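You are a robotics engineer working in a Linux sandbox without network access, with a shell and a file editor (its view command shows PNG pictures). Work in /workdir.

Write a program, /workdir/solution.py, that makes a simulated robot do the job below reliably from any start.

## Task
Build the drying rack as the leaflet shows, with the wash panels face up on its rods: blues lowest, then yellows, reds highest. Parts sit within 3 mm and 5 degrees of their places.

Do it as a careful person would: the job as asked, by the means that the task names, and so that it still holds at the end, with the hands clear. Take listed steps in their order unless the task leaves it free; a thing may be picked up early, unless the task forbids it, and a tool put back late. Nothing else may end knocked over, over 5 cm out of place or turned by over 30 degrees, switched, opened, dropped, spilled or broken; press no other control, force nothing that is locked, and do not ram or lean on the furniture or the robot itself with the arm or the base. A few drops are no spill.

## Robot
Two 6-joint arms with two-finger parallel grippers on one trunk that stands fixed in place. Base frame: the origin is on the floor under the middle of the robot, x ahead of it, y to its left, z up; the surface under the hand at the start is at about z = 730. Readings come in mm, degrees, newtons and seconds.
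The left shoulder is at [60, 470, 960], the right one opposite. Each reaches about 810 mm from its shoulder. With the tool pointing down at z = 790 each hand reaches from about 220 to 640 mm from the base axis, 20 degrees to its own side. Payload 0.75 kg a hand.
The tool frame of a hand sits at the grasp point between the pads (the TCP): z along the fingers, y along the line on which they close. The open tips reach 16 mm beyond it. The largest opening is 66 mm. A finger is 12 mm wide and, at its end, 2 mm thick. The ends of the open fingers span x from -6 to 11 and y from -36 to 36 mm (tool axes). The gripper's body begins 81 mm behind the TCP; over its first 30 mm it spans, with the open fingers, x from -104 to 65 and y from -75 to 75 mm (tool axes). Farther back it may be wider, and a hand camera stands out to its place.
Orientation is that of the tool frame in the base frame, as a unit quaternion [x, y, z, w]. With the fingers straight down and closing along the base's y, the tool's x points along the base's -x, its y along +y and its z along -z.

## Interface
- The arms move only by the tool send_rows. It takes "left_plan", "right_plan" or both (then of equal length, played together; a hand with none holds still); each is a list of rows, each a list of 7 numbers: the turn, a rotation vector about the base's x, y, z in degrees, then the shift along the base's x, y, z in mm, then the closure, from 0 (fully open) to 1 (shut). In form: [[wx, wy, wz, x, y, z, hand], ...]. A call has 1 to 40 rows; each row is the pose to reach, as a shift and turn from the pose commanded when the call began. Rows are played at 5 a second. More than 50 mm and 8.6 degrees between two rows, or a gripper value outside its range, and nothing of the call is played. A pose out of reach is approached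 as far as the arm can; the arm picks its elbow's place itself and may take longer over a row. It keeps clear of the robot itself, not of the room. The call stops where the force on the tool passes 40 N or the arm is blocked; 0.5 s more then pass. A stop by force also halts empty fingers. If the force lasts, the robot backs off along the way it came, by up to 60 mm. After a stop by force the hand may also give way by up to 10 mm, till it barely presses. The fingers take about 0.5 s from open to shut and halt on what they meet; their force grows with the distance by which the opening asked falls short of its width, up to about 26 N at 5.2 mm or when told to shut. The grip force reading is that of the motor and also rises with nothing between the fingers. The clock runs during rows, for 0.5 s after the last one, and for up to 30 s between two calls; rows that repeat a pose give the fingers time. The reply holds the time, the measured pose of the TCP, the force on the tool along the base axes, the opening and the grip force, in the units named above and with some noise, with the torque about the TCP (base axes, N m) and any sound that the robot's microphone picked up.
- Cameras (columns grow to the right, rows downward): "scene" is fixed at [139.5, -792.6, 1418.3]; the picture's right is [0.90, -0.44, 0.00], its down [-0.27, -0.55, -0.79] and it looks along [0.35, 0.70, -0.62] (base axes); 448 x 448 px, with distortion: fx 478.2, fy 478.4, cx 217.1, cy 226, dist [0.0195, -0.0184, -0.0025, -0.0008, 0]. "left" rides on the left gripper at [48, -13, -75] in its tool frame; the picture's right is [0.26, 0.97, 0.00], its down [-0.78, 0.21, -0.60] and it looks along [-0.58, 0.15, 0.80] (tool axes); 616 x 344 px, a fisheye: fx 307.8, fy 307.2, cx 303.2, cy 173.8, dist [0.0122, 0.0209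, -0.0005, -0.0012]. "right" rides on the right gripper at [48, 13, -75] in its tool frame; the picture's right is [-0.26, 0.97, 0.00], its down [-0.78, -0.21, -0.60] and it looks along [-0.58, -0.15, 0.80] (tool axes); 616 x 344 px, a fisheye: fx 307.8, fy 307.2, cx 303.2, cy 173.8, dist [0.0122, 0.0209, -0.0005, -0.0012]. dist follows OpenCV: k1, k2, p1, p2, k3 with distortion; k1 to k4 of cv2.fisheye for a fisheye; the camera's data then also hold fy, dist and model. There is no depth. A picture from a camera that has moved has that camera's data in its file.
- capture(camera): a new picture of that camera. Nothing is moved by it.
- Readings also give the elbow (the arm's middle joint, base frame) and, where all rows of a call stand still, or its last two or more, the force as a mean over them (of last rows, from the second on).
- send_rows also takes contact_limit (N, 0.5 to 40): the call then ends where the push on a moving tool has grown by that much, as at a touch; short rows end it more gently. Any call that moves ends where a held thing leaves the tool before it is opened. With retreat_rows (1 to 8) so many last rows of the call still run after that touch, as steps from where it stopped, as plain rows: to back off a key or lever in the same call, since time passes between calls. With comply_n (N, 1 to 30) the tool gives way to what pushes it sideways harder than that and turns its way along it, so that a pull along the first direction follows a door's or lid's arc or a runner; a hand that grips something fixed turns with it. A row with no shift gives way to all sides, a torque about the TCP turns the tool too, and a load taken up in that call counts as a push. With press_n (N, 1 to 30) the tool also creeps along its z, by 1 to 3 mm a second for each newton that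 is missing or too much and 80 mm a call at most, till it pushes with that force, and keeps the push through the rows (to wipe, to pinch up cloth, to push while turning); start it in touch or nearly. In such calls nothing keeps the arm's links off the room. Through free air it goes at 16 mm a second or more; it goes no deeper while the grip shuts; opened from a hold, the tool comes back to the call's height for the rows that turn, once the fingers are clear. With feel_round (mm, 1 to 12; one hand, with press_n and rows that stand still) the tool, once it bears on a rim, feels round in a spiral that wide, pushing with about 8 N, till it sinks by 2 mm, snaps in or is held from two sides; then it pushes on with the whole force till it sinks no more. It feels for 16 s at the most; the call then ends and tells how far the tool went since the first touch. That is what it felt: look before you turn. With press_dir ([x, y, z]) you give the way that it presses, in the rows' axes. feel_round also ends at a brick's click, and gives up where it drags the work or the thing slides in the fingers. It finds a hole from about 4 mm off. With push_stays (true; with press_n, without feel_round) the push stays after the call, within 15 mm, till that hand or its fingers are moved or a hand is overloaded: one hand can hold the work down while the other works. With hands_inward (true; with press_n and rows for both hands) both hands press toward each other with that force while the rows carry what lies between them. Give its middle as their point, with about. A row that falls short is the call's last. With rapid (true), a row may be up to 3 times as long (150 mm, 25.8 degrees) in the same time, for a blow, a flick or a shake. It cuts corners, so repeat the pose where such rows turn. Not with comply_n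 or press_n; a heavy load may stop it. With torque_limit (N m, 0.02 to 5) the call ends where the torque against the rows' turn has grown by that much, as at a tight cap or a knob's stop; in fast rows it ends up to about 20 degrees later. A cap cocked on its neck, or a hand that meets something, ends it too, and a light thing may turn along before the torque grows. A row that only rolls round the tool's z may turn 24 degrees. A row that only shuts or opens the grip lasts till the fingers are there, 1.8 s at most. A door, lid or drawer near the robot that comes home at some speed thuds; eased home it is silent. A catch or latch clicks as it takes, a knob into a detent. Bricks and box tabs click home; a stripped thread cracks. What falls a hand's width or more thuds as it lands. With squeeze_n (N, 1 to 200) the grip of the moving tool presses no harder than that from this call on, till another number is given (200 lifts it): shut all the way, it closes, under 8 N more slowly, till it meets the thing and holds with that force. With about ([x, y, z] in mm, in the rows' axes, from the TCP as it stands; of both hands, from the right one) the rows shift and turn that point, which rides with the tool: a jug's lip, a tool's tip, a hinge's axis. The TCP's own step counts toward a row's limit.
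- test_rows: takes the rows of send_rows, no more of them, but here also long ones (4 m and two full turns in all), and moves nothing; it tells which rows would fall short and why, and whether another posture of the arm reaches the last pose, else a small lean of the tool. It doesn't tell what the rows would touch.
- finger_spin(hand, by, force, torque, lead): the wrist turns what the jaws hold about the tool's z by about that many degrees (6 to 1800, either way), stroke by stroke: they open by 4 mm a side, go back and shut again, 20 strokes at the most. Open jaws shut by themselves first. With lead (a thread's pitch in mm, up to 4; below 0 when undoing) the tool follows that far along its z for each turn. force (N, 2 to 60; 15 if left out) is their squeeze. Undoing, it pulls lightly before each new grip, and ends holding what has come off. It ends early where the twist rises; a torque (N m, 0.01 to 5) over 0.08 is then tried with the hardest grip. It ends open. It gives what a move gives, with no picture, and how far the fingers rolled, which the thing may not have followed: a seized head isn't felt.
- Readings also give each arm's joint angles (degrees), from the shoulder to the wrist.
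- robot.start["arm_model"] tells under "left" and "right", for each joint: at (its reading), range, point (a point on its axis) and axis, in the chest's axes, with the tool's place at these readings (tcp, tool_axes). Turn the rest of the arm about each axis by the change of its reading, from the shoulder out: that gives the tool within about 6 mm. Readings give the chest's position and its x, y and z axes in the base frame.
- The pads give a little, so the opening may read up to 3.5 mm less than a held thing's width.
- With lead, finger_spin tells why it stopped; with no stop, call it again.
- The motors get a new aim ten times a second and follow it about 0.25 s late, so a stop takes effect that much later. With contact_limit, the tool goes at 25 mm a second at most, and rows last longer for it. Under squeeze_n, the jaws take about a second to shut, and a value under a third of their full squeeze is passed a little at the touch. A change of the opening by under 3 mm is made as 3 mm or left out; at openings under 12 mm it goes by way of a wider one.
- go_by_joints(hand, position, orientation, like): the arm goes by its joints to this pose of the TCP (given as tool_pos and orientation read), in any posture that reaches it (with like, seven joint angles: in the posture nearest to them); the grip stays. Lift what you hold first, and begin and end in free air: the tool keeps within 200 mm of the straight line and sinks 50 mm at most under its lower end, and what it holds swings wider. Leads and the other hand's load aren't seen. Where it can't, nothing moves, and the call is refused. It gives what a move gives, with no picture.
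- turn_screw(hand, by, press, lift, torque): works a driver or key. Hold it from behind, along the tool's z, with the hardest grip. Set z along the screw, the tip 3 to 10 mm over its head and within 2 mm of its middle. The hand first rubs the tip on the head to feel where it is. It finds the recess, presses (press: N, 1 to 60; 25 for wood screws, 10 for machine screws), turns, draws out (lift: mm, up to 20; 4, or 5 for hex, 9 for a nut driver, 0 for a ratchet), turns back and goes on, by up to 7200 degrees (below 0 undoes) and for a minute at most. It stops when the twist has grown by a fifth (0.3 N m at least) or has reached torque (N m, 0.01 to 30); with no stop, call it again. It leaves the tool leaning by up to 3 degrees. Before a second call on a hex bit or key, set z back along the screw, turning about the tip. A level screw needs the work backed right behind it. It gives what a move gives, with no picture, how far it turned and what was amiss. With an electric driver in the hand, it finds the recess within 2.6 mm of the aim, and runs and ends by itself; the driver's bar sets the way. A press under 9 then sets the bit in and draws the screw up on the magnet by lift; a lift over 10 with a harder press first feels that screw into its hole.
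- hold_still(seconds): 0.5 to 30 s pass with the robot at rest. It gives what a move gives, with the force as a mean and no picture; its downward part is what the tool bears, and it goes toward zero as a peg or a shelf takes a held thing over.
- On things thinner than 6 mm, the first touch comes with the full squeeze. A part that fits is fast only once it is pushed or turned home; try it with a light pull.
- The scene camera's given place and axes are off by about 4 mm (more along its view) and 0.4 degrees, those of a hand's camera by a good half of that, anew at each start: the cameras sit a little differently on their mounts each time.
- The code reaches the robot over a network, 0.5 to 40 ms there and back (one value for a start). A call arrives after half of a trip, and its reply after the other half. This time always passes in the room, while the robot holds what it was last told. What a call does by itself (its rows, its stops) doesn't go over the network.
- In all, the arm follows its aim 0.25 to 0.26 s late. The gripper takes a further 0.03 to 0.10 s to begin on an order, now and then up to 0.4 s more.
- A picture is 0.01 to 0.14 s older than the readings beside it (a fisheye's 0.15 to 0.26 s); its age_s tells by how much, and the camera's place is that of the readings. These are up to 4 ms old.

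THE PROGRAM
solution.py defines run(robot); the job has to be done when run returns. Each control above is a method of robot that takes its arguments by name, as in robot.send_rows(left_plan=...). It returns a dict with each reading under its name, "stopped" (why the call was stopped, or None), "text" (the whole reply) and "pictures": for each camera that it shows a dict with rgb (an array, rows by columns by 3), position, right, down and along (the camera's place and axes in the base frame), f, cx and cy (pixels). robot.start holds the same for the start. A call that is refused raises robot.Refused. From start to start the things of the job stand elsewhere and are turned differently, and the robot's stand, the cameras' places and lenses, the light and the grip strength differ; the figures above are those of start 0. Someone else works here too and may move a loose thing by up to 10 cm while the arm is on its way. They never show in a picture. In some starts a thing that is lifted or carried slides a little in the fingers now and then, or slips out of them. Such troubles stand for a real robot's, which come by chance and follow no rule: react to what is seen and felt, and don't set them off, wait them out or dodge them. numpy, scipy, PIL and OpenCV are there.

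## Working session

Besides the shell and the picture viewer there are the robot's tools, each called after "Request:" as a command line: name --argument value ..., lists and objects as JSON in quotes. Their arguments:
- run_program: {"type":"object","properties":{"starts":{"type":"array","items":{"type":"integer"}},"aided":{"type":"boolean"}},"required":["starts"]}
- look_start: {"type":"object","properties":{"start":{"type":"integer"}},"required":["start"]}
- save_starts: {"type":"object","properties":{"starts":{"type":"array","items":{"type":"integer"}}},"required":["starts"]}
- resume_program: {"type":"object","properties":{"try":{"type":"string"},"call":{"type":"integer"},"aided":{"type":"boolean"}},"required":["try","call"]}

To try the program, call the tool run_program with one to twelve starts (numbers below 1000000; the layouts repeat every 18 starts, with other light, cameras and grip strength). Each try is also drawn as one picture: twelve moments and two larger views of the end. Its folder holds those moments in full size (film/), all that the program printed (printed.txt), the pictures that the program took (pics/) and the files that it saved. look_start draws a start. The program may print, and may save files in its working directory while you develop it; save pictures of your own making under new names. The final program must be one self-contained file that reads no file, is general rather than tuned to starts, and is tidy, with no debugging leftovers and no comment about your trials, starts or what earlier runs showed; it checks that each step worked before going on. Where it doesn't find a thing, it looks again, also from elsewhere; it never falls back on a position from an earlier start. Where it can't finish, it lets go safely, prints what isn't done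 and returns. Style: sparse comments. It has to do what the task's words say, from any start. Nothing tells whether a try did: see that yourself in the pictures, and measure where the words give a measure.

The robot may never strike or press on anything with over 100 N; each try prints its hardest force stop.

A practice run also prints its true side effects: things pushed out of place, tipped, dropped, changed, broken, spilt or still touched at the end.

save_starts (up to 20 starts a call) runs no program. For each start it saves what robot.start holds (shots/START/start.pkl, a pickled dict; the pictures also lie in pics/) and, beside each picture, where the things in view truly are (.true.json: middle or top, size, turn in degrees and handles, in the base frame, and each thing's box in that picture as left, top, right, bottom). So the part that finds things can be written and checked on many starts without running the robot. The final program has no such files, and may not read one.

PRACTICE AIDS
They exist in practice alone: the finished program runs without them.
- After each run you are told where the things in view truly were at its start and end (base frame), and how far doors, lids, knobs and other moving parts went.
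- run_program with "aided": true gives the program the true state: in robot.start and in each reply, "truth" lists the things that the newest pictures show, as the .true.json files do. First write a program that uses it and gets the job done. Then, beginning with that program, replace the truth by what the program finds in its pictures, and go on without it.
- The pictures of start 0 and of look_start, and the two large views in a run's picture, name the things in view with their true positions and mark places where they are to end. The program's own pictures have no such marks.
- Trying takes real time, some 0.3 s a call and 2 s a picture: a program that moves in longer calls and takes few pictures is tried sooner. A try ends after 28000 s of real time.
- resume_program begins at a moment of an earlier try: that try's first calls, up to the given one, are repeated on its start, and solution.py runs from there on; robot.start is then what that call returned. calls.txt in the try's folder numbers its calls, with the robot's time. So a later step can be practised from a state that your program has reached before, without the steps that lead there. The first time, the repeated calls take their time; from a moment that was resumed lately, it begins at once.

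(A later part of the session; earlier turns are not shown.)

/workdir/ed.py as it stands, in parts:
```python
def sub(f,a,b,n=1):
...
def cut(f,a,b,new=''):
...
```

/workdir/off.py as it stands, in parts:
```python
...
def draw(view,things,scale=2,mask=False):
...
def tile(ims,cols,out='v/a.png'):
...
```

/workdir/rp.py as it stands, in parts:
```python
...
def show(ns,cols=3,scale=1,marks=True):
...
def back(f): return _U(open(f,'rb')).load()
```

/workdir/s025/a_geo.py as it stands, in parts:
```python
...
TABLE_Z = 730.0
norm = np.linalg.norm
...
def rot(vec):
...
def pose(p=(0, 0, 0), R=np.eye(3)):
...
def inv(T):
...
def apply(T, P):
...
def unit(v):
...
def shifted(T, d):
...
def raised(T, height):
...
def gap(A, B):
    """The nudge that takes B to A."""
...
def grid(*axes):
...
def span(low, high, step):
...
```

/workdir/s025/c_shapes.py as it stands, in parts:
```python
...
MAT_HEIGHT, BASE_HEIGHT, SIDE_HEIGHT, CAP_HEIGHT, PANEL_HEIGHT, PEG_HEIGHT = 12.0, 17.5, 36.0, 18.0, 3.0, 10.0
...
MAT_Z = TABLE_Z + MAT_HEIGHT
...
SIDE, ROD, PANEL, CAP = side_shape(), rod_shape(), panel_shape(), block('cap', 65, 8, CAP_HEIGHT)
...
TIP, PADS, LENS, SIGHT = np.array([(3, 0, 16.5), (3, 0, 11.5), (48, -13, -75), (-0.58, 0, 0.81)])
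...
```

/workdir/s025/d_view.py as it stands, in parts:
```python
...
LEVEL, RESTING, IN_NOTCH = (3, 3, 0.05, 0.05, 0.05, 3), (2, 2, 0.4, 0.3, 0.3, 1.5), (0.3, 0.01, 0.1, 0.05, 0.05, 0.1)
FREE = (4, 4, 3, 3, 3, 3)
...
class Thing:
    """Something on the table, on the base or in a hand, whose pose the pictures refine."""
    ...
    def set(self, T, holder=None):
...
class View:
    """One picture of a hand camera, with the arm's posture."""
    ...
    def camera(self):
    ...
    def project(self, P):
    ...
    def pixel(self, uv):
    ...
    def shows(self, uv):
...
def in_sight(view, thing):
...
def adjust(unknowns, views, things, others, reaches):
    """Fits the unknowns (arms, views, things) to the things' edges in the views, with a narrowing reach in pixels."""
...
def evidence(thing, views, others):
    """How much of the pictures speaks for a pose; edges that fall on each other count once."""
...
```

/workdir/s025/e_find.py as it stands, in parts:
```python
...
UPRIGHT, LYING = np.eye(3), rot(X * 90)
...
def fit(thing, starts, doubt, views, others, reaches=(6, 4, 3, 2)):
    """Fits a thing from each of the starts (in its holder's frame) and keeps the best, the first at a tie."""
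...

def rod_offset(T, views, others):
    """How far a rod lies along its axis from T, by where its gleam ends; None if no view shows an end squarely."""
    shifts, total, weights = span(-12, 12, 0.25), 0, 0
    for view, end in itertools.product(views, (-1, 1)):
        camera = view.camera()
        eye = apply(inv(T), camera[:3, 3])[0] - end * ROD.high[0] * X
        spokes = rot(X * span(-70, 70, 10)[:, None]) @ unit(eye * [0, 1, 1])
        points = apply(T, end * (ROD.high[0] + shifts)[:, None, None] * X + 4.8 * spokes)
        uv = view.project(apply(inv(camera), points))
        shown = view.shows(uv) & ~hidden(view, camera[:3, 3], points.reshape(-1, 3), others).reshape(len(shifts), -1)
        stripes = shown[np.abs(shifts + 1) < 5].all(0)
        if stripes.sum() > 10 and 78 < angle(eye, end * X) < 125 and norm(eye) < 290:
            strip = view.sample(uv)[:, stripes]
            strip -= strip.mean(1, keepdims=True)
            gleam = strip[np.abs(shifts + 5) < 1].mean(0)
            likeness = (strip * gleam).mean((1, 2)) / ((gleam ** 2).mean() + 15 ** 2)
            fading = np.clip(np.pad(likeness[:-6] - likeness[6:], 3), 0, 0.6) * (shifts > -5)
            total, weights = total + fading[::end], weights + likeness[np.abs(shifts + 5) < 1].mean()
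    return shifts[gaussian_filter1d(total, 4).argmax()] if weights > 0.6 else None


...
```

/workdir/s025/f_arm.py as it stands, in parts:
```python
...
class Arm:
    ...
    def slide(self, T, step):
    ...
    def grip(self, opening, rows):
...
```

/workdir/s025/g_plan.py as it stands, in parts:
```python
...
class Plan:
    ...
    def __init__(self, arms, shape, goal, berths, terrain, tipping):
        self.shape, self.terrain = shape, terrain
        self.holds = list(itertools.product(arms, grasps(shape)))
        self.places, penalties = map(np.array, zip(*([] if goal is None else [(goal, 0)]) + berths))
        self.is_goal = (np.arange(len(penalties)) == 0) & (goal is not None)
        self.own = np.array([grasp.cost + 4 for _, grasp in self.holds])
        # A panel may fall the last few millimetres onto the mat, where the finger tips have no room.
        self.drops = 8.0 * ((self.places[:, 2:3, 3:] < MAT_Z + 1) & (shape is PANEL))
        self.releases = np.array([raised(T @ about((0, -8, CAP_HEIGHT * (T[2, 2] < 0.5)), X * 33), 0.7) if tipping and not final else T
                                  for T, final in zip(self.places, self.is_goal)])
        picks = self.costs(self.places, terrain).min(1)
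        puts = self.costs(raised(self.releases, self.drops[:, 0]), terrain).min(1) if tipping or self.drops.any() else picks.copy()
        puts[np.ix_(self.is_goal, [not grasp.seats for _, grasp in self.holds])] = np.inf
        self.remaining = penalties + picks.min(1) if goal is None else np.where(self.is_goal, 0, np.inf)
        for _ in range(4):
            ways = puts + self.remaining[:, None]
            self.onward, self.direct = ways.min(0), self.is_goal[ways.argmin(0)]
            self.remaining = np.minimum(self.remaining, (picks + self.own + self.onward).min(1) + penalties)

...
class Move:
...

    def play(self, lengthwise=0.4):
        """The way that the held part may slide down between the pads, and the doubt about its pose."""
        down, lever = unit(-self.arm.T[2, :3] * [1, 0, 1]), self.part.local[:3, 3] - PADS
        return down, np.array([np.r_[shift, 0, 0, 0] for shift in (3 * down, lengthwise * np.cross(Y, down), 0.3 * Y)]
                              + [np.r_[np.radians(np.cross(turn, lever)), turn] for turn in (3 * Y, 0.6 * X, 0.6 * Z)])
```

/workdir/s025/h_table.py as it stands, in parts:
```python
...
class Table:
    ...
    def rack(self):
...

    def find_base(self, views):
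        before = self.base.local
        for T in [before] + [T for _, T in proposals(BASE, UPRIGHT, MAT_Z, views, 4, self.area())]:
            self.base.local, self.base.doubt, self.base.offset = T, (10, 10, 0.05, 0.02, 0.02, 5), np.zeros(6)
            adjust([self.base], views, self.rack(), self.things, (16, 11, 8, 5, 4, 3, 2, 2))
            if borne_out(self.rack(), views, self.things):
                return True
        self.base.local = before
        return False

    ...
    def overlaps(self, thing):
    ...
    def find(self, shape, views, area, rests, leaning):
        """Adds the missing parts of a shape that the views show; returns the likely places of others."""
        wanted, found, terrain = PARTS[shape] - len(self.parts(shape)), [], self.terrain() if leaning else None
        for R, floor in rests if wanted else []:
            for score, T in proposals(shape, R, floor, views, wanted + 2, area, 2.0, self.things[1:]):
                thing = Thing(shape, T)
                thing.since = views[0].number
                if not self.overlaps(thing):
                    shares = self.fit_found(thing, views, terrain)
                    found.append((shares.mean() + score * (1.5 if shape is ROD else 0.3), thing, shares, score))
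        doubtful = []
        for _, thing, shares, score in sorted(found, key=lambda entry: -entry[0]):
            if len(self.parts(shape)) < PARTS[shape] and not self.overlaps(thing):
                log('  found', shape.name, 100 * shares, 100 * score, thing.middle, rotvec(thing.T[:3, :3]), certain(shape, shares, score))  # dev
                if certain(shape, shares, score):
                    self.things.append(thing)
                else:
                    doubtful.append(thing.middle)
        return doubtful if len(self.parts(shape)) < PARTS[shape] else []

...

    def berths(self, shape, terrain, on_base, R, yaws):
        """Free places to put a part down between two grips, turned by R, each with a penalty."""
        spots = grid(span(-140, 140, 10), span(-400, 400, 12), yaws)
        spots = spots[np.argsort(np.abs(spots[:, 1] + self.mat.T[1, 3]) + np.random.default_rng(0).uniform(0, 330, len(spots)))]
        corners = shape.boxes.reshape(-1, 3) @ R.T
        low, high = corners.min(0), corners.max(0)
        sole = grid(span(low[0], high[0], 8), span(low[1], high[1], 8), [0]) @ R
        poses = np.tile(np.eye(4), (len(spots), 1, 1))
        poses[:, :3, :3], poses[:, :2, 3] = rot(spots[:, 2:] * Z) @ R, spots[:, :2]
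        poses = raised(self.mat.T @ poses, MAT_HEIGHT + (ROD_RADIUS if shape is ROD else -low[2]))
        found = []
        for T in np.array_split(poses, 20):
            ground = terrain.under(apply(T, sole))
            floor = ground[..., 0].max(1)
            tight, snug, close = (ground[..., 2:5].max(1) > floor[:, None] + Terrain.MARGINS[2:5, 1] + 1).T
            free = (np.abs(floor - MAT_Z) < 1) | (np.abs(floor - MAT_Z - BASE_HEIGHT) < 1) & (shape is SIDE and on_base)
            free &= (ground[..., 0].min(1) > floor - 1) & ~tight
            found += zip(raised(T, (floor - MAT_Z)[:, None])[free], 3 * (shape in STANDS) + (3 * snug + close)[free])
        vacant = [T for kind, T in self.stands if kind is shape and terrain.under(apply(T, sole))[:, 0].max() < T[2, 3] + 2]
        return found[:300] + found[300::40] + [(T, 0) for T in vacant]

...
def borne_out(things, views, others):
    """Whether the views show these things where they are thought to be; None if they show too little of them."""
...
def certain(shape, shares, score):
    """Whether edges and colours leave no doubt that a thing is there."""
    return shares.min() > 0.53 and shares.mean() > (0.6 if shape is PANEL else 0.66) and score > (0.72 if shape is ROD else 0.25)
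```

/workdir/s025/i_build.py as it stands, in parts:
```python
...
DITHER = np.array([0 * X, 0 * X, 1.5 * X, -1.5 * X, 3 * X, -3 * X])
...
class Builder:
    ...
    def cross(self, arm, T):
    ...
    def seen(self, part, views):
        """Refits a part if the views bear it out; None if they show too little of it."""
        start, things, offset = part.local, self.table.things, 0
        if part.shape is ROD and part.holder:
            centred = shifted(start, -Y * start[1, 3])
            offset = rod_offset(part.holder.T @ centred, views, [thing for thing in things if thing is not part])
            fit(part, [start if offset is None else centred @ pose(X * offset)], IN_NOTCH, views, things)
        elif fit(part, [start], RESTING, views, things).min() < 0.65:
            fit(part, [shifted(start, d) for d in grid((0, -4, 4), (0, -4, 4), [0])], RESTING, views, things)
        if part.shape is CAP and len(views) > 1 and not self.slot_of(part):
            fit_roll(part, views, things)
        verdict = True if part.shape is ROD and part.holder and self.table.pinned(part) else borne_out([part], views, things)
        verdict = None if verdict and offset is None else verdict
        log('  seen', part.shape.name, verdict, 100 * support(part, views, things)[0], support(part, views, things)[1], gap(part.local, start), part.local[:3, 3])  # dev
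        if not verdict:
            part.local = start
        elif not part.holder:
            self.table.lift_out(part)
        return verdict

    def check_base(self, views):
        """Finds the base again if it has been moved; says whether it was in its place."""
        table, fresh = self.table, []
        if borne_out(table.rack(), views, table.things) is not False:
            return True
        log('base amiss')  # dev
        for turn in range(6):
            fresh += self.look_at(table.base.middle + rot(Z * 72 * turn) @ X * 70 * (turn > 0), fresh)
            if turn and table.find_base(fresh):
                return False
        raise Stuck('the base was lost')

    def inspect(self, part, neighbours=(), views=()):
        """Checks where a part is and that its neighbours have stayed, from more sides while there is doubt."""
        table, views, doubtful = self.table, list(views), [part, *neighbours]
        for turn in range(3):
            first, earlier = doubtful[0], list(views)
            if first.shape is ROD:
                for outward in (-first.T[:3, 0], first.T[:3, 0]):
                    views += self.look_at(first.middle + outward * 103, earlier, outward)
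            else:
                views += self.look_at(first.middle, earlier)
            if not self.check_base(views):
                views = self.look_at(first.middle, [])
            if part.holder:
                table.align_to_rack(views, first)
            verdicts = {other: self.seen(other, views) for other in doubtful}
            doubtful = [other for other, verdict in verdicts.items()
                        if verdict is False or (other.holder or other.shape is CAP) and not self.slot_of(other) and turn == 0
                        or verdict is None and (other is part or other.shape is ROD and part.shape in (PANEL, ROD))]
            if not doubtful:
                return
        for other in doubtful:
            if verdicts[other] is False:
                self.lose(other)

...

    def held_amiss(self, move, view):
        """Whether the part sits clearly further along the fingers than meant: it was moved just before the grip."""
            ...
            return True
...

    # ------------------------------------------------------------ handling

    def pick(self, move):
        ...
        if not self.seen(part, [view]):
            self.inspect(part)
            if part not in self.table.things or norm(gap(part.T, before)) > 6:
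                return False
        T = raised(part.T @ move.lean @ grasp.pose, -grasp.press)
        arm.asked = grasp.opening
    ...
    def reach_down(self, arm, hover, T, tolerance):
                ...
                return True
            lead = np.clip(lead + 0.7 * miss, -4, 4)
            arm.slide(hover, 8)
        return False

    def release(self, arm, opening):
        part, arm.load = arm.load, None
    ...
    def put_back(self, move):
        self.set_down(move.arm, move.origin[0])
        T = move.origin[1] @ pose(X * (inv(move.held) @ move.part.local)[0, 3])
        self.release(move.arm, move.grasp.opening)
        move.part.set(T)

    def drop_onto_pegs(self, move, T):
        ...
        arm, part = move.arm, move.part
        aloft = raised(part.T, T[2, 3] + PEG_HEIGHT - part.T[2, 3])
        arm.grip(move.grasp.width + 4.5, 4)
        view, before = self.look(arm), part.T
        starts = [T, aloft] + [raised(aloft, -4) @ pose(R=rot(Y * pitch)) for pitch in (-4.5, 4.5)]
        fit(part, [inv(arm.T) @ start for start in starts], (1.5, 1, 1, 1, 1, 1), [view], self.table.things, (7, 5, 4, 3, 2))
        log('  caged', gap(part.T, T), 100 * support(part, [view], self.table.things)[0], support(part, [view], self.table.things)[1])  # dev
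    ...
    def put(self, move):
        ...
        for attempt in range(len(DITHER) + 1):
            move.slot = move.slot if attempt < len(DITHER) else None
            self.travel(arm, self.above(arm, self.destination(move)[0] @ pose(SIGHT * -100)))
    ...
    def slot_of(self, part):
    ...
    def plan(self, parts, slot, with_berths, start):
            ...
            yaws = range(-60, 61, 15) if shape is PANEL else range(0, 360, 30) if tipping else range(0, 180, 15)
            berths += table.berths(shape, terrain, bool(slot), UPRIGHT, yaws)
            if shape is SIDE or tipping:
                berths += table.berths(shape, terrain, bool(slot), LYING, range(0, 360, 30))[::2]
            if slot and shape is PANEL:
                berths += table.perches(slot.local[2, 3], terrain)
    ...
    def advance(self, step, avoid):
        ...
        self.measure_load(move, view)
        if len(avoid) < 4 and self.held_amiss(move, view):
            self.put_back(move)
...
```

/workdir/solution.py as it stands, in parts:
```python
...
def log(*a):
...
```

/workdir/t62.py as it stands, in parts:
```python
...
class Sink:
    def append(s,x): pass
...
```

```bash
cd /workdir && export OMP_NUM_THREADS=1 && cat > t74.py <<'E'
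exec(open('rp.py').read())
VIEWS=back('st/v025_73.pkl')
show([66,67,68,69,70,73],2,1.2)
E
SRC=s025 python t74.py && echo ok
```

```text
ok
```

View /workdir/v/a.png

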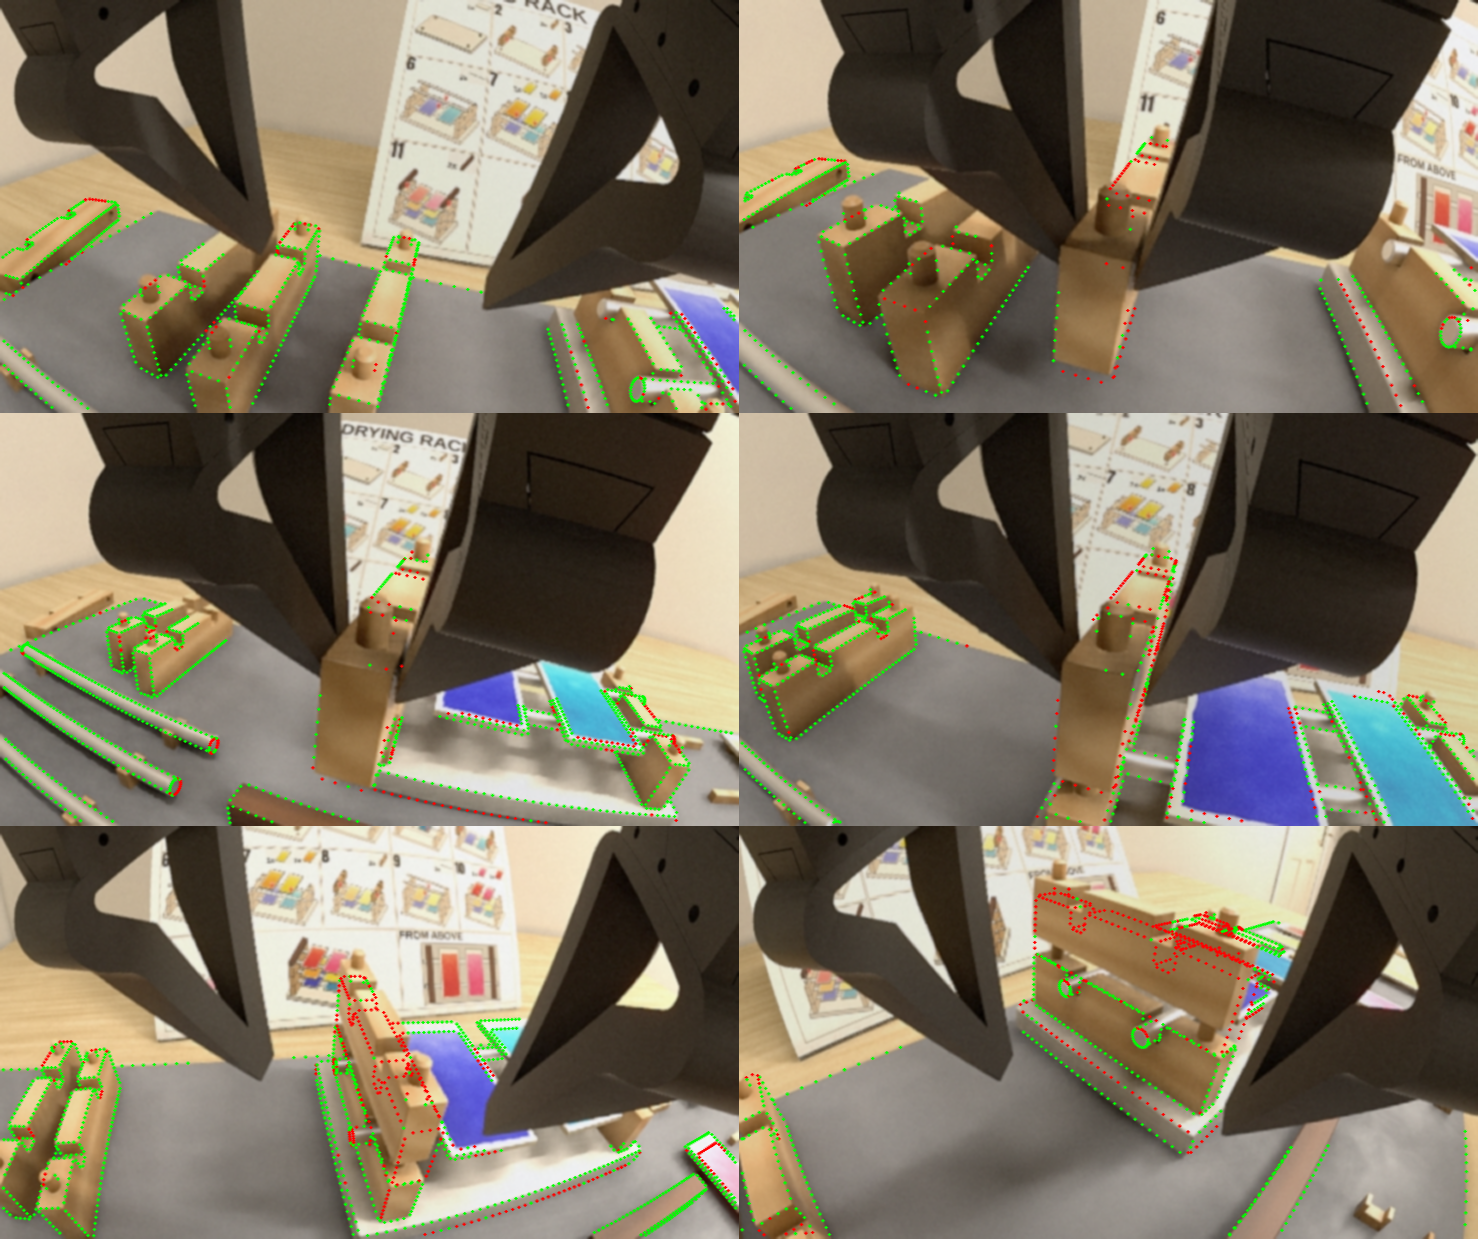

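```bash
cd /workdir && cat > t75.py <<'E'
import re,glob,sys,numpy as np
def nums(l): return [float(x) for x in re.findall(r'-?\d+\.?\d*',l)]
for run in sys.argv[1:]:
  for f in sorted(glob.glob(f'runs/{run}_start*/log.txt')):
    cur=None;W=[]
    for l in open(f):
        w=l.split()
        if len(w)<2: continue
        if w[1]=='plan':
            cur=dict(call=w[0],kind='side' if ' side' in l else 'cap' if ' cap' in l else None,arm='L' if 'left from' in l else 'R',g=nums(l.split('grasp')[1]),hand=[])
        elif cur and cur['kind']:
            if w[1]=='gripped' and 14<float(w[2])<19: W.append(float(w[2]))
            if w[1]=='in': cur['hand'].append(nums(l)[1:])
            if w[1]=='scan': cur['scan']=nums(l)[1:]
            if w[1]=='put' and 'put' not in cur: cur['put']=nums(l)[1:]
            if w[1]=='caged' and 'caged' not in cur:
                c=cur['caged']=nums(l)[1:];s=cur.get('scan',[0]*4);h=cur['hand']
                if abs(s[0])>1 or c[2]>3 or min(c[6:8])<55: print(f[5:-8],cur['call'],cur['kind'],cur['arm'],'%d/%d'%(cur['g'][0],-cur['g'][4]),'hand',[x[:2] for x in h],'scan',s,'put',cur['put'][:2],'caged',c[:3],c[6:8])
    print(f[5:-8],'widths',sorted(set(W)))
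E
python t75.py 025 | cut -c1-210; python t75.py 024 023 022 020| grep widths | cut -d' ' -f3- | tr '\n' ' '
```

```text
025_start68 501 side L -12/12 hand [[74.4, 73.5], [75.0, 80.0]] scan [1.0, 7.5, 82.9, 76.5] put [0.8, 0.2] caged [2.6, 0.3, 10.6] [84.8, 78.8]
025_start68 815 cap R -22/32 hand [[84.6, 46.2], [97.5, 40.0]] scan [1.7, 16.5, 97.4, 92.3] put [-0.3, 0.4] caged [-0.3, 1.3, -1.1] [94.1, 80.0]
025_start68 widths [14.8]
025_start69 310 side R -15/32 hand [[90.0, 84.2], [78.0, 86.8]] scan [1.8, 7.0, 95.1, 89.5] put [0.2, -0.6] caged [0.8, 0.2, -0.4] [93.3, 83.0]
025_start69 511 side R -15/32 hand [[97.5, 84.2], [71.8, 92.1]] scan [1.4, 5.5, 97.5, 92.1] put [-0.1, 0.2] caged [0.8, -0.2, -0.3] [72.6, 88.9]
025_start69 761 cap R -40/22 hand [[83.9, 57.1], [77.4, 95.5]] scan [1.9, 13.5, 83.9, 90.5] put [0.1, 0.4] caged [1.4, 0.6, -0.9] [89.3, 95.5]
025_start69 widths [14.8, 15.0]
025_start70 136 side R -46/32 hand [[96.8, 61.5], [87.1, 80.0]] scan [1.2, 14.5, 96.8, 90.0] put [-0.4, -0.8] caged [1.9, -0.8, -0.2] [75.5, 89.8]
025_start70 610 side R -14/22 hand [[95.3, 87.1], [88.4, 76.7]] scan [0.5, 0.0, 95.3, 87.1] put [0.0, 0.4] caged [-1.2, 0.1, 9.9] [87.0, 86.5]
025_start70 924 cap L -58/32 hand [[93.3, 61.5], [90.3, 53.8]] scan [1.7, 7.5, 96.7, 92.3] put [-0.4, -0.2] caged [0.2, 0.1, -0.7] [97.4, 94.1]
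025_start70 982 cap R -39/12 hand [[72.2, 65.0], [83.3, 70.0]] scan [0.3, -3.5, 69.4, 60.0] put [0.8, 0.7] caged [-0.1, 0.5, 9.9] [62.3, 68.2]
025_start70 widths [15.2, 17.6]
025_start71 96 side R 0/22 hand [[86.5, 83.8], [89.2, 80.5]] scan [-0.3, 0.0, 86.5, 83.8] put [-0.6, -0.2] caged [-1.4, -0.3, 10.4] [82.0, 76.4]
025_start71 236 side L 1/12 hand [[90.9, 73.2], [72.7, 85.7]] scan [0.8, 4.0, 93.8, 81.0] put [0.5, -0.6] caged [-0.4, -0.2, 0.4] [52.2, 75.4]
025_start71 471 side R -12/12 hand [[90.2, 34.3], [95.2, 84.8]] scan [3.3, 48.0, 94.9, 58.8] put [0.8, 0.8] caged [0.9, -0.1, -0.3] [85.2, 83.1]
025_start71 widths [14.8, 15.0]
025_start72 229 side L -14/22 hand [[68.3, 72.2], [65.1, 86.1]] scan [-1.2, 9.5, 82.9, 74.3] put [0.3, 0.5] caged [0.2, 0.9, 0.0] [83.3, 93.1]
025_start72 273 side R 1/12 hand [[88.2, 85.4], [97.1, 78.6]] scan [-0.0, 0.5, 88.2, 82.9] put [0.3, -0.3] caged [-0.3, -0.3, 0.0] [51.4, 77.2]
025_start72 690 cap L -39/12 hand [[93.8, 50.0], [90.0, 59.1]] scan [2.0, 9.5, 90.0, 95.5] put [0.2, -0.2] caged [0.2, 0.4, -0.5] [97.4, 95.5]
025_start72 widths [14.7, 15.0]
025_start73 50 side L -46/32 hand [[90.3, 48.0], [87.1, 53.1]] scan [3.1, 17.5, 93.3, 70.8] put [-0.1, 0.5] caged [1.0, 0.6, 0.0] [66.7, 86.1]
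025_start73 98 side R -15/32 hand [[85.4, 79.4], [95.1, 77.8]] scan [1.1, 7.0, 87.8, 88.6] put [-0.5, 0.3] caged [0.3, -0.8, 0.5] [89.0, 84.6]
025_start73 240 side L -46/32 hand [[93.3, 47.9], [61.8, 71.4]] scan [3.1, 13.5, 93.5, 66.7] put [0.1, -0.8] caged [0.6, -0.2, 0.7] [37.7, 41.3]
025_start73 370 side L -46/32 hand [[85.3, 60.0], [86.5, 89.8], [75.7, 66.0], [92.1, 86.0]] scan [1.1, 23.0, 86.5, 88.0] put [2.5, -0.0] caged [2.0, 0.0, 10.0] [27.3, 36.0]
025_start73 widths [14.8]
[15.0, 15.3] [15.0, 15.1] [14.7, 15.0] [14.9] [15.0, 16.2, 17.1, 17.4] [15.2] [15.0, 15.1] [14.8] [14.8, 14.9, 15.0] [14.8, 15.6, 16.7, 17.1, 17.5] [14.8, 15.2] [14.8] [14.8, 14.9, 15.0] [15.0] [14.8, 14.9] [14.8] [14.9, 15.2] [14.8, 15.2] [14.9, 15.0, 16.7, 17.1, 17.2, 17.3, 17.4] [15.0] [14.8, 15.2] [14.8] [15.0, 15.1] [15.2] [15.0] [15.0] [14.8, 14.9, 15.0] [15.0] [14.8, 15.2] [14.8] [15.2] [15.0, 15.1, 15.2] [15.0, 15.1] [14.9, 15.2] [15.1] [14.9, 15.2] 
```

```bash
cd /workdir && cat ed.py && cat s/f_arm.py | sed -n 1,140p
```

```text
def sub(f,a,b,n=1):
    f=f if '/' in f or '.' in f else __import__('glob').glob(f'/workdir/s/{f}_*.py')[0]
    s=open(f).read();assert a in s,(f,a);open(f,'w').write(s.replace(a,b) if n==0 else s.replace(a,b,n))
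def cut(f,a,b,new=''):
    f=f if '/' in f or '.' in f else __import__('glob').glob(f'/workdir/s/{f}_*.py')[0]
    s=open(f).read();i=s.index(a);j=s.index(b,i) if b else len(s);open(f,'w').write(s[:i]+new+s[j:])
# ---------------------------------------------------------------- the arms

WIDE = 66.0
LAG = np.array([0.25, 0.55, 0.45, 0.15, 0.2, 0.15])
SWING = np.array([1.0, 2.5, 2.0, 1.2, 1.2, 1.2])


class Halted(Exception):
    """A move was stopped before its end."""

    def __init__(self, arm, reason):
        super().__init__(reason)
        self.arm = arm


class Arm:
    """One arm. All poses are true ones: the readings as corrected by the pictures."""

    def __init__(self, robot, name, side):
        self.robot, self.name, self.side = robot, name, side
        self.chain = Chain(robot.start['arm_model'][name], robot.start['chest position'])
        # Errors of the six joints, of the shoulder's place and of the camera's mount.
        self.error, self.offset = np.zeros(15), np.zeros(15)
        self.doubt = np.repeat([1, 2.5, 4, 2, 0.25], [3, 3, 2, 4, 3])
        self.slack, self.blur, self.asked, self.overrun = np.zeros(6), 3.0, WIDE, 0.3
        self.load = None
        self.note(robot.start)
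        self.restart()

    def note(self, reply):
        R = Rotation.from_quat(reply[self.name + '_orientation']).as_matrix()
        self.q = self.chain.solve(pose(reply[self.name + '_tool_pos'], R))
        self.opening = reply[self.name + '_opening']

    def nudge(self, d):
        self.error = self.error + d

    def calibrated(self, q):
        return shifted(self.chain.forward(q + self.error[:6]), self.error[6:9])

    def mount_error(self):
        return pose(self.error[9:12], rot(self.error[12:]))

    def pose_at(self, q):
        return nudged(self.calibrated(q), self.slack)

    @property
    def T(self):
        return self.pose_at(self.q)

    @property
    def meant(self):
        return self.pose_at(self.goal)

    def joints(self, T):
        T = shifted(T, -self.slack[:3] - self.error[6:9])
        T[..., :3, :3] = rot(-self.slack[3:]) @ T[..., :3, :3]
        return self.chain.solve(T) - self.error[:6]

    def strain(self, T):
        """The cost of holding the tool at these poses; infinite out of reach."""
        q, stretch = self.joints(T), norm(self.chain.wrist(shifted(T, -self.error[6:9])), axis=-1)
        room = np.minimum(q - self.chain.range[:, 0], self.chain.range[:, 1] - q).min(-1)
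        fine = (room > 3) & (stretch < self.chain.reach - 8) & (stretch > 230) & (q[..., 4] > 12)
        cost = (np.maximum(stretch - 540, 0) / 32) ** 2 + (angle(T[..., :3, 2], -Z) / 25) ** 2
        cost += (q[..., 3] / 90) ** 2 + (np.maximum(30 - q[..., 4], 0) / 14) ** 2 + np.abs(q[..., 5] / 130) ** 3
        return np.where(fine, cost, np.inf)

    def within_reach(self, T):
        wrist = self.chain.wrist(shifted(T, -self.error[6:9]))
        spare = np.sqrt((self.chain.reach - 10) ** 2 - wrist[2] ** 2) - norm(wrist[:2])
        return shifted(T, unit(wrist * [1, 1, 0]) * min(spare, 0))

    def line(self, A, B, step):
        d = gap(B, A)
        count = int(max(norm(d[:3]), 5 * norm(d[3:])) / step) + 1
        return [self.joints(nudged(A, d * (k + 1) / count)) for k in range(count)]

    def arc(self, a, b, step):
        coarse = [self.chain.forward(q) for q in np.linspace(a, b, 7)]
        d = np.array([gap(A, B) for A, B in zip(coarse, coarse[1:])])
        length = 6 * max(norm(d[:, :3], axis=1).max(), 5 * norm(d[:, 3:], axis=1).max())
        return list(np.linspace(a, b, int(max(length, 4 * np.abs(b - a).max()) / step) + 2)[1:])

    def play(self, path):
        """Goes through the joint targets, leading each joint by its friction."""
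        aims, origin = [], self.aim
        for q in path:
            self.way = np.where(np.abs(q - self.goal) > 0.01, np.sign(q - self.goal), self.way)
            last, self.goal, self.aim = self.aim, q, self.chain.forward(q + LAG * self.way)
            step = gap(self.aim, last)
            count = int(max(norm(step[:3]) / 48, norm(step[3:]) / 8.3)) + 1
            aims += [nudged(last, step * (k + 1) / count) for k in range(count)]
        for start in range(0, len(aims), 40):
            rows = [[*np.roll(gap(aim, origin), 3).tolist(), 1 - self.asked / WIDE] for aim in aims[start:start + 40]]
            reply = self.robot.send_rows(**{self.name + '_plan': rows})
            self.note(reply)
            origin = aims[start + len(rows) - 1]
            if reply['stopped']:
                self.restart()
                raise Halted(self, reply['stopped'])

    def restart(self):
        """Takes the command to be where the arm is."""
        self.goal, self.aim, self.way = self.q, self.chain.forward(self.q), np.zeros(6)

    def learn(self, share=1.0):
        """After a move through free air: leads the next ones by what this one missed, and returns that."""
        miss = gap(self.meant, self.T)
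        self.aim = nudged(self.aim, -share * miss)
        if norm(miss) > 25:
            self.restart()
        return miss

    def slide(self, T, step):
        self.play(self.line(self.meant, T, step) + [self.joints(T)])

    def settle(self, T, tolerance):
        """Comes down to a pose with every joint sliding, again and again until they happen to stick close to it."""
        q = self.joints(T)
        travel = self.joints(raised(T, -15)) - q
        start = q - np.where(travel < -0.01, -1, 1) * np.maximum(np.abs(travel), SWING)
        start -= travel * max(0, 1 - (self.pose_at(start) - T)[2, 3] / 15)
        held_up = 0
        for attempt in range(10):
            self.play(self.arc(self.goal, start, 15) + list(np.linspace(start, q, 7)) + [q] * 2)
            miss = self.learn(1 / min(attempt + 1, 3))
            log('  settle', miss)  # dev
            held_up = held_up + 1 if miss[2] < -2.5 or norm(miss) > 10 else 0
            if norm(miss * [1, 1, 0.25, 0.5, 0.5, 1]) < tolerance * (1 + attempt / 8) or held_up == 3:
                break

    def grip(self, opening, rows):
        self.asked = float(np.clip(opening, 0, WIDE))
        self.play([self.goal] * rows)
```

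```bash
cd /workdir && cat > t76.py <<'E'
import re,glob,sys,numpy as np
def nums(l): return [float(x) for x in re.findall(r'-?\d+\.?\d*',l)]
R=[]
for run in sys.argv[1:]:
  for f in sorted(glob.glob(f'runs/{run}_start*/log.txt')):
    cur=None
    for l in open(f):
        w=l.split()
        if len(w)<2: continue
        if w[1]=='plan': cur=dict(call=w[0],arm='L' if 'left from' in l else 'R',g=nums(l.split('grasp')[1]),hand=[]) if ' panel' in l else None
        elif cur:
            if w[1]=='in': cur['hand'].append(nums(l)[1:])
            if w[1]=='scan': cur['scan']=nums(l)[1:]
            if w[1]=='put': cur['put']=nums(l)[1:]
            if w[1]=='placed' and 'put' in cur and 'scan' in cur:
                p=nums(l)[1:];s=cur['scan'];R.append((s[0],s[1],p[0]-cur['put'][0],p[0]))
                if abs(s[0])>.9 or abs(p[0])>1.8: print(f[5:-8],cur['call'],cur['arm'],'%d/%d'%(cur['g'][0],-cur['g'][4]),'hand',[x[:2] for x in cur['hand']],'scan',s,'put',cur['put'][:2],'placed',p[:2])
R=np.array(R);print(len(R),R.mean(0),R.std(0),np.corrcoef(R.T)[0])
E
python t76.py 025 | cut -c1-200
```

```text
025_start68 220 R -51/32 hand [[96.9, 67.2], [94.8, 69.5]] scan [0.6, -7.0, 97.9, 59.3] put [-0.6, -0.3] placed [1.9, -0.4]
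025_start68 653 L -50/22 hand [[84.0, 54.2], [83.0, 67.2]] scan [2.6, 14.0, 92.7, 56.9] put [-0.7, -0.4] placed [2.2, -1.1]
025_start69 223 R -53/42 hand [[95.7, 75.9], [80.0, 74.1]] scan [8.1, 4.0, 94.1, 75.4] put [-1.2, -0.5] placed [1.7, -0.3]
025_start70 496 R -2/32 hand [[84.4, 76.9], [71.6, 59.0]] scan [-0.1, -0.5, 83.1, 76.9] put [-0.1, -0.1] placed [2.9, -0.5]
025_start70 811 R -53/42 hand [[94.6, 75.0], [92.3, 64.3]] scan [0.3, -10.0, 95.7, 70.2] put [-0.4, -0.2] placed [1.9, 0.6]
025_start71 215 R -1/22 hand [[89.7, 89.3], [80.8, 64.3]] scan [1.1, 7.0, 92.1, 96.7] put [-0.4, 0.5] placed [0.2, 0.5]
025_start72 425 R 0/12 hand [[85.4, 96.2], [73.2, 92.3]] scan [1.1, 1.0, 85.4, 96.3] put [0.7, -0.2] placed [1.9, 0.4]
025_start72 634 R 0/12 hand [[90.2, 96.2], [75.3, 96.2]] scan [1.0, 4.5, 93.9, 96.2] put [-0.3, -0.0] placed [-0.4, 0.2]
025_start73 650 R -53/42 hand [[85.3, 69.6], [81.9, 71.4]] scan [9.2, 8.5, 86.3, 67.2] put [-0.4, -0.9] placed [0.6, -0.9]
38 [0.82894737 1.5        1.47105263 0.79736842] [1.92352581 4.9696447  0.8107527  0.81643862] [1.         0.27763163 0.13840169 0.13661761]
```

```bash
cd /workdir && cat > e11.py <<'E'
from ed import *
# pick: a part that has turned out to lie elsewhere is planned anew; blocked fingers give up at once
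sub('i','''            self.inspect(part)
            if part not in self.table.things or norm(gap(part.T, before)) > 6:
                return False
        T = raised''','''            self.inspect(part)
        if part not in self.table.things or norm(gap(part.T, before)) > 4:
            return False
        T = raised''')
sub('i','''            lead = np.clip(lead + 0.7 * miss, -4, 4)
            arm.slide(hover, 8)
''','''            lead = np.clip(lead + 0.7 * miss, -4, 4)
            arm.slide(hover, 8)
            if norm(miss) > 8:
                break
''')
# lengthwise scan corrects the held pose
cut('i','    def held_amiss(','    # ------------------------------------------------------------ handling','''    def measure_shift(self, move, view):
        """How far the part sits along the fingers from where it was meant to: it may have been moved just before the grip."""
        part, things = move.part, self.table.things
        if part.shape is ROD:
            return 0
        start, plain = part.local, evidence(part, [view], things)
        starts = [move.held @ pose(X * (apply(inv(move.held), PADS)[0, 0] - x)) for x in span(part.shape.low[0], part.shape.high[0], 4)]
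        shares = fit(part, [start] + starts, move.play(2)[1], [view], things, (4, 3, 2))
        shift = (inv(move.held) @ part.local)[0, 3]
        log('  scan', shift, evidence(part, [view], things) - plain, 100 * shares)  # dev
        if evidence(part, [view], things) < plain + min(5 + abs(shift) / 2, 10) or shares.min() < 0.48:
            part.local, shift = start, 0
        move.held, move.origin = move.held @ pose(X * shift), (move.origin[0], move.origin[1] @ pose(X * shift))
        return abs(shift)

''')
sub('i','''        if len(avoid) < 4 and self.held_amiss(move, view):''','''        if (self.measure_shift(move, view) > 6 or move.rolled()) and len(avoid) < 4:''')
sub('i','''        T = move.origin[1] @ pose(X * (inv(move.held) @ move.part.local)[0, 3])
        self.release(move.arm, move.grasp.opening)
        move.part.set(T)
''','''        self.release(move.arm, move.grasp.opening)
        move.part.set(move.origin[1])
''')
sub('i','move.slot = move.slot if attempt < len(DITHER) else None','move.slot = move.slot if attempt < len(DITHER) and not move.rolled() else None')
sub('g','''    def play(self, lengthwise''','''    def rolled(self):
        """Whether the grip's width tells that a cap lies on another face than it seemed to."""
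        return self.part.shape is CAP and (self.arm.opening > 16) != (self.grasp.width > 16)

    def play(self, lengthwise''')
# parts that have stayed on the pegs
sub('e','''def rod_offset(''','''def on_pegs(T):
    """Starts for a side or a cap that has missed the pegs under it, with both ends or with one."""
    return ([shifted(T, Z * PEG_HEIGHT + T[:3, 0] * miss) for miss in (0, -3.5, 3.5)]
            + [raised(T, PEG_HEIGHT - 4) @ pose(R=rot(Y * pitch)) for pitch in (-4.5, 4.5)])


def rod_offset(''')
sub('i','''        aloft = raised(part.T, T[2, 3] + PEG_HEIGHT - part.T[2, 3])
''','')
sub('i','''        starts = [T, aloft] + [raised(aloft, -4) @ pose(R=rot(Y * pitch)) for pitch in (-4.5, 4.5)]
''','''        starts = [T] + on_pegs(raised(before, gap(T, before)[2]))
''')
sub('i','''            fit(part, [shifted(start, d) for d in grid((0, -4, 4), (0, -4, 4), [0])], RESTING, views, things)
''','''            starts = [shifted(start, d) for d in grid((0, -4, 4), (0, -4, 4), [0])]
            fit(part, starts + (on_pegs(start) if part in self.table.rack() else []), RESTING, views, things)
''')
sub('i','''if verdict is False or (other.holder or other.shape is CAP) and not self.slot_of(other) and turn == 0''',
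 '''if verdict is False or not self.slot_of(other) and (other.holder and turn == 0 or other.shape is CAP and len(views) < 2)''')
sub('h','''    return shares.min() > 0.53 and shares.mean() > (0.6 if shape is PANEL else 0.66) and score > (0.72 if shape is ROD else 0.25)''',
'''    least = 0.72 if shape is ROD else 0.25 if shares.min() < 0.75 else 0.1
    return shares.min() > 0.53 and shares.mean() > (0.6 if shape is PANEL else 0.66) and score > least''')
sub('h','''                log('  found', shape''','''                if len(doubtful) < 3: log('  found', shape''')
# the base alone will do if the rack does not match
sub('h','''    def find_base(self, views):
        before''','''    def find_base(self, views, rack):
        before''')
sub('h','''            adjust([self.base], views, self.rack(), self.things, (16, 11, 8, 5, 4, 3, 2, 2))
            if borne_out(self.rack(), views, self.things):''','''            adjust([self.base], views, rack, self.things, (16, 11, 8, 5, 4, 3, 2, 2))
            if borne_out(rack, views, self.things):''')
sub('i','table.find_base(fresh):','table.find_base(fresh, table.rack() if turn < 4 else [table.base]):')
# tipping: at the mat's rim, and upright is enough
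sub('h','''    def berths(self, shape, terrain, on_base, R, yaws):
        """Free places to put a part down between two grips, turned by R, each with a penalty."""
        spots = grid(span(-140, 140, 10), span(-400, 400, 12), yaws)
''','''    def berths(self, shape, terrain, on_base, R, yaws, at_rim=False):
        """Free places to put a part down between two grips, turned by R, each with a penalty."""
        spots = grid(span(-140, 140, 10), span(-400, 400, 12), yaws)
        spots = spots[(np.abs(spots[:, :2]) > [105, 370]).any(1)] if at_rim else spots
''')
sub('i','''            berths += table.berths(shape, terrain, bool(slot), UPRIGHT, yaws)
            if shape is SIDE or tipping:
                berths += table.berths(shape, terrain, bool(slot), LYING, range(0, 360, 30))[::2]
''','''            # To tip a cap the hand leans so far that its body has room only beside the mat.
            berths += table.berths(shape, terrain, bool(slot), UPRIGHT, yaws, tipping)
            if shape is SIDE or tipping:
                lying = table.berths(shape, terrain, bool(slot), LYING, range(0, 360, 30), tipping)
                berths += [(T, penalty + 40 * tipping) for T, penalty in lying[::2 - tipping]]
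''')
sub('g','self.remaining = penalties + picks.min(1) if goal is None else','self.remaining = penalties + picks.min(1) if goal is None or tipping else')
E
python e11.py && export OMP_NUM_THREADS=1 && (python t71.py 1 0 38 61 > o1.txt 2>&1 &) ; python t71.py 2 19 161 100 | cut -c1-200; sleep 25; cut -c1-200 o1.txt
```

```text
19 90 [ 506. -155.] 22s Rc[w18 lean37 up0 [430. -54.]] Rc[w18 lean57 up1 [ 398. -221.]] Rc[seat lean12 up1 final]
19 -90 [460.   2.] 11s Rc[w18 lean57 up1 [ 398. -221.]] Rc[seat lean12 up1 final]
19 180 [606. 193.] 6s Stuck('a cap is out of reach')
161 90 [472. 210.] 28s Lc[w18 lean57 up1 [335. 406.]] Lc[seat lean0 up1 [368.  36.]] Rc[seat lean12 up1 final]
161 -90 [453. 210.] 28s Lc[w18 lean57 up1 [486. 395.]] Lc[seat lean0 up1 [358.  24.]] Rc[seat lean12 up1 final]
161 180 [ 361. -234.] 8s Stuck('a cap is out of reach')
100 90 [409. 309.] 20s Lc[w18 lean57 up1 [493. 478.]] Lc[seat lean12 up1 final]
100 -90 [313.  76.] 19s Lc[w18 lean57 up1 [443. 490.]] Lc[seat lean12 up1 final]
100 180 [423. 343.] 39s Lc[w16 lean57 up-0 [453. 478.]] Lc[w18 lean57 up1 [443. 490.]] Lc[seat lean12 up1 final]
0 90 [478. 191.] 29s Lc[w18 lean57 up1 [493. 345.]] Lc[seat lean0 up1 [354.  -1.]] Rc[seat lean12 up1 final]
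0 -90 [347.  88.] 27s Lc[w18 lean57 up1 [493. 345.]] Lc[seat lean0 up1 [354.  -1.]] Rc[seat lean12 up1 final]
0 180 [351. -28.] 43s Lc[w16 lean57 up-0 [493. 345.]] Lc[w18 lean57 up1 [493. 345.]] Lc[seat lean0 up1 [354.  -1.]] Rc[seat lean12 up1 final]
38 90 [440. 123.] 26s Lc[w18 lean57 up1 [539. 427.]] Lc[seat lean0 up1 [406.  70.]] Rc[seat lean32 up1 final]
38 -90 [426. -14.] 26s Lc[w18 lean57 up1 [539. 427.]] Lc[seat lean0 up1 [406.  70.]] Rc[seat lean32 up1 final]
38 180 [383. -73.] 41s Rc[w16 lean57 up0 [376.  46.]] Lc[w18 lean57 up1 [499. 451.]] Lc[seat lean0 up1 [406.  70.]] Rc[seat lean32 up1 final]
```

```bash
cd /workdir && export OMP_NUM_THREADS=1 && cat > lines.py <<'E'
class Sketch:
    """The straight edges in a view that no known thing explains, each as the rays to its ends."""

    def __init__(self, view, known):
        self.view, self.camera = view, view.camera()
        image = np.sqrt(view.image).astype(np.uint8)
        found = [cv2.createLineSegmentDetector(scale=1, quant=1).detect(image[..., k].copy())[0] for k in (0, 2)]
        ends = np.vstack([lines.reshape(-1, 2, 2) for lines in found if lines is not None])
        ends = ends[np.argsort(norm(ends[:, 1] - ends[:, 0], axis=1))]
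        ends = ends[norm(ends[:, 1] - ends[:, 0], axis=1) > 8]
        points = ends[:, :1] + (ends[:, 1:] - ends[:, :1]) * np.linspace(0.1, 0.9, 5)[:, None]
        fresh = view.shows(points)
        for edges in (Edges(view, thing, known) for thing in known if in_sight(view, thing)):
            normal, apart = unit(edges.normal), points[:, :, None] - edges.uv
            parallel = np.abs(unit(ends[:, 1] - ends[:, 0]) @ normal.T) < 0.15
            close = (np.abs((apart * normal).sum(3)) < 2 + edges.slop) & (norm(apart, axis=3) < 2 * edges.thing.shape.step)
            fresh &= ~(close & parallel[:, None]).any(2)
        ends = ends[fresh.mean(1) > 0.5]
        self.ends = ends
        self.rays = view.rays(ends) @ self.camera[:3, :3].T
        self.normals = unit(np.cross(self.rays[:, 0], self.rays[:, 1]))
        self.map = np.zeros((*image.shape[:2], 3), np.float32)
        for (a, b), normal in zip(np.round(ends).astype(int).tolist(), self.normals):
            cv2.line(self.map, a, b, normal.tolist(), 3)

    def score(self, points, tangents, weights=1):
        """How much the picture speaks for edges through these points."""
        rays = points - self.camera[:3, 3]
        uv, across = self.view.project(rays @ self.camera[:3, :3]), np.cross(unit(rays), tangents)
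        length = norm(across, axis=-1)
        hit = np.abs((self.map[self.view.pixel(uv)] * across).sum(-1)) > 0.99 * length
        return ((hit - 0.2) * length * weights * self.view.shows(uv)).sum(-1)


def space_lines(sketches, area, longest, count):
    """The ends of the straight edges over an area that the sketches agree on best."""
    found = []
    for a, b in itertools.combinations(sketches, 2):
        baseline = b.camera[:3, 3] - a.camera[:3, 3]
        i, j = grid(range(len(a.rays)), range(len(b.rays))).astype(int).T
        way = np.cross(a.normals[i], b.normals[j])
        cuts = [s.camera[:3, 3] + s.rays[k] * ((n @ baseline * sign)[:, None] / ((s.rays[k] * n[:, None]).sum(2) + 1e-9))[..., None]
                for s, k, n, sign in ((a, i, b.normals[j], 1), (b, j, a.normals[i], -1))]
        ends = np.concatenate(cuts, 1)
        at = (ends * unit(way)[:, None]).sum(2)
        shared = np.ptp(at[:, :2], axis=1) + np.ptp(at[:, 2:], axis=1) - np.ptp(at, axis=1)
        good = (norm(way, axis=1) > 0.15) & (shared > 12) & (np.ptp(at, axis=1) < longest + 8)
        good &= ((ends > np.r_[area[0], TABLE_Z - 3]) & (ends < np.r_[area[1], MAT_Z + 190])).all((1, 2))
        found.append(np.take_along_axis(ends[good], at[good].argsort(1)[:, [0, 3], None], 1))
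    ends = np.vstack(found)
    points, way = np.linspace(ends[:, 0], ends[:, 1], 12, axis=1), ends[:, 1:] - ends[:, :1]
    scores = sum(sketch.score(points, unit(way)) for sketch in sketches) * norm(way[:, 0], axis=1) ** 0.5
    best = []
    for line in ends[np.argsort(-scores)[:20 * count]]:
        if all(norm(np.cross(line - p, unit(q - p)), axis=1).max() > 2.5 for p, q in best):
            best.append(line)
    return best[:count]


def leaning_poses(shape, views, area, known, count):
    """The likeliest poses of a shape however it lies: with a long edge on a line that several views show."""
    sketches = [Sketch(view, known) for view in views]
    samples = shape.samples

    def best(poses, samples, count):
        total = []
        for T in np.array_split(poses, len(poses) // 2000 + 1):
            points, tangents = apply(T, samples[:, 0]), samples[:, 1] @ T[:, :3, :3].transpose(0, 2, 1)
            score = 0
            for sketch in sketches:
                eye = ((sketch.camera[:3, 3] - T[:, None, :3, 3]) @ T[:, :3, :3]) - samples[:, 0]
                score += sketch.score(points, tangents, np.maximum((eye * samples[:, 2]).sum(2), (eye * samples[:, 3]).sum(2)) > 0)
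            total.append(score)
        total = np.concatenate(total)
        order = np.argsort(-total)[:count]
        return poses[order], total[order]

    long = samples[np.abs(samples[:, 1, 0]) > 0.9]
    turns = np.array([pose(R=rot(X * roll)) @ pose((0, -y, -z)) for roll in range(0, 360, 4)
                      for y, z in np.unique(long[:, 0, 1:], axis=0)])
    found = []
    for p, q in space_lines(sketches, area, 2 * shape.high[0], 40):
        way = unit(q - p)
        side = unit(np.cross(Z + 1e-3, way))
        frame = pose((p + q) / 2, np.stack([way, side, np.cross(way, side)], 1))
        rolled = best(frame @ turns, long[np.abs(long[:, 0, 0]) < norm(q - p) / 2 + 10][::3], 4)[0]
        free = shape.high[0] - norm(q - p) / 2 + 4
        slides = np.array([pose(X * x) for x in span(-free, free, 2)])
        found += zip(*best((rolled[:, None] @ slides).reshape(-1, 4, 4), samples[::2], 1))
    return sorted(found, key=lambda entry: -entry[1])[:count]
E
cat > t77.py <<'E'
exec(open('rp.py').read());exec(open('lines.py').read())
def rays(self,uv):
    xy=cv2.fisheye.undistortPoints(np.reshape(uv,(1,-1,2)).astype(float),np.array([[self.f[0],0,self.c[0]],[0,self.f[1],self.c[1]],Z]),np.array(self.dist[:4]))
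    return unit(np.insert(xy.reshape(uv.shape),2,1,axis=-1))
View.rays=rays
QUIET=True;ims=[]
for f in sys.argv[1:]:
    B,shape,where,views=back('st/'+f+'.pkl');tb=B.table
    area=where if np.ndim(where)==2 else np.clip(where[:2]+[[-150],[150]],*tb.area());views=views[:3] if os.environ.get('V3') else views[:8]
    t0=time.time();P=leaning_poses(shape,views,area,tb.things,8);print(f,shape.name,len(views),'%.0fs'%(time.time()-t0));R=[]
    for T,s in P:
        t=Thing(shape,T);t.since=views[0].number;sh=fit(t,[T],FREE,views,tb.things,(7,5,4,3,2,2));R.append((evidence(t,views,tb.things),t,s,sh))
    R.sort(key=lambda r:-r[0])
    for e,t,s,sh in R[:4]: print('   ',t.middle,'up',t.T[:3,2],'%.0f'%s,e,100*sh,tb.overlaps(t))
    for v in views[:3]:
        im=np.ascontiguousarray(draw(v,[R[0][1]],1)[::-1,::-1])
        for a,b in np.round(Sketch(v,tb.things).ends).astype(int).tolist(): cv2.line(im,a,b,(255,255,0),1)
        ims.append(im[::-1,::-1])
tile(ims,3)
E
V3=1 python t77.py s020_start45_627 s020_start44_265 s022_start51_583 f024_start59_960
```

```text
s020_start45_627 side 3 4s
    [ 353.  -123.6  783. ] up [ 0.3 -0.9  0.2] 90 336.0 [96.6 89.4] False
    [ 353.  -123.6  783. ] up [ 0.3 -0.9  0.2] 88 336.0 [96.6 89.4] False
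    [ 353.  -123.6  783. ] up [ 0.3 -0.9  0.2] 111 335.0 [95.8 89.4] False
    [ 353.  -123.6  783. ] up [ 0.3 -0.9  0.2] 88 335.0 [95.8 89.4] False
s020_start44_265 panel 3 4s
    [570.2  37.7 782.7] up [0.3 0.1 0.9] 123 242.5 [81.7 79.4] False
    [570.2  37.7 782.7] up [0.3 0.1 0.9] 137 236.5 [82.1 75.6] False
    [570.2  37.7 782.7] up [0.3 0.1 0.9] 131 232.5 [81.4 75.6] False
    [570.2  37.7 782.7] up [0.3 0.1 0.9] 134 227.5 [81.7 73.1] False
s022_start51_583 panel 3 4s
    [490.9 115.7 776.4] up [-0.6 -0.   0.8] 102 298.0 [91.4 84.3] False
    [490.9 115.7 776.4] up [-0.6 -0.   0.8] 116 297.5 [91.1 83.3] False
    [483.3 115.6 771.4] up [-0.6 -0.   0.8] 107 296.0 [90.9 86.9] True
    [490.9 115.7 776.4] up [-0.6 -0.   0.8] 122 295.5 [91.4 81.5] False
f024_start59_960 cap 3 6s
    [592.6 135.8 792. ] up [ 0.7 -0.   0.7] 50 64.5 [76.2 42.9] False
    [592.  132.1 792.4] up [-0.7  0.  -0.7] 49 63.0 [80.8 35.3] False
    [592.3 136.4 792.3] up [-0.7  0.  -0.7] 49 57.5 [76.2 50. ] False
    [602.8 137.7 782.6] up [ 1.  -0.  -0.1] 47 56.0 [63.4 27.3] False
```

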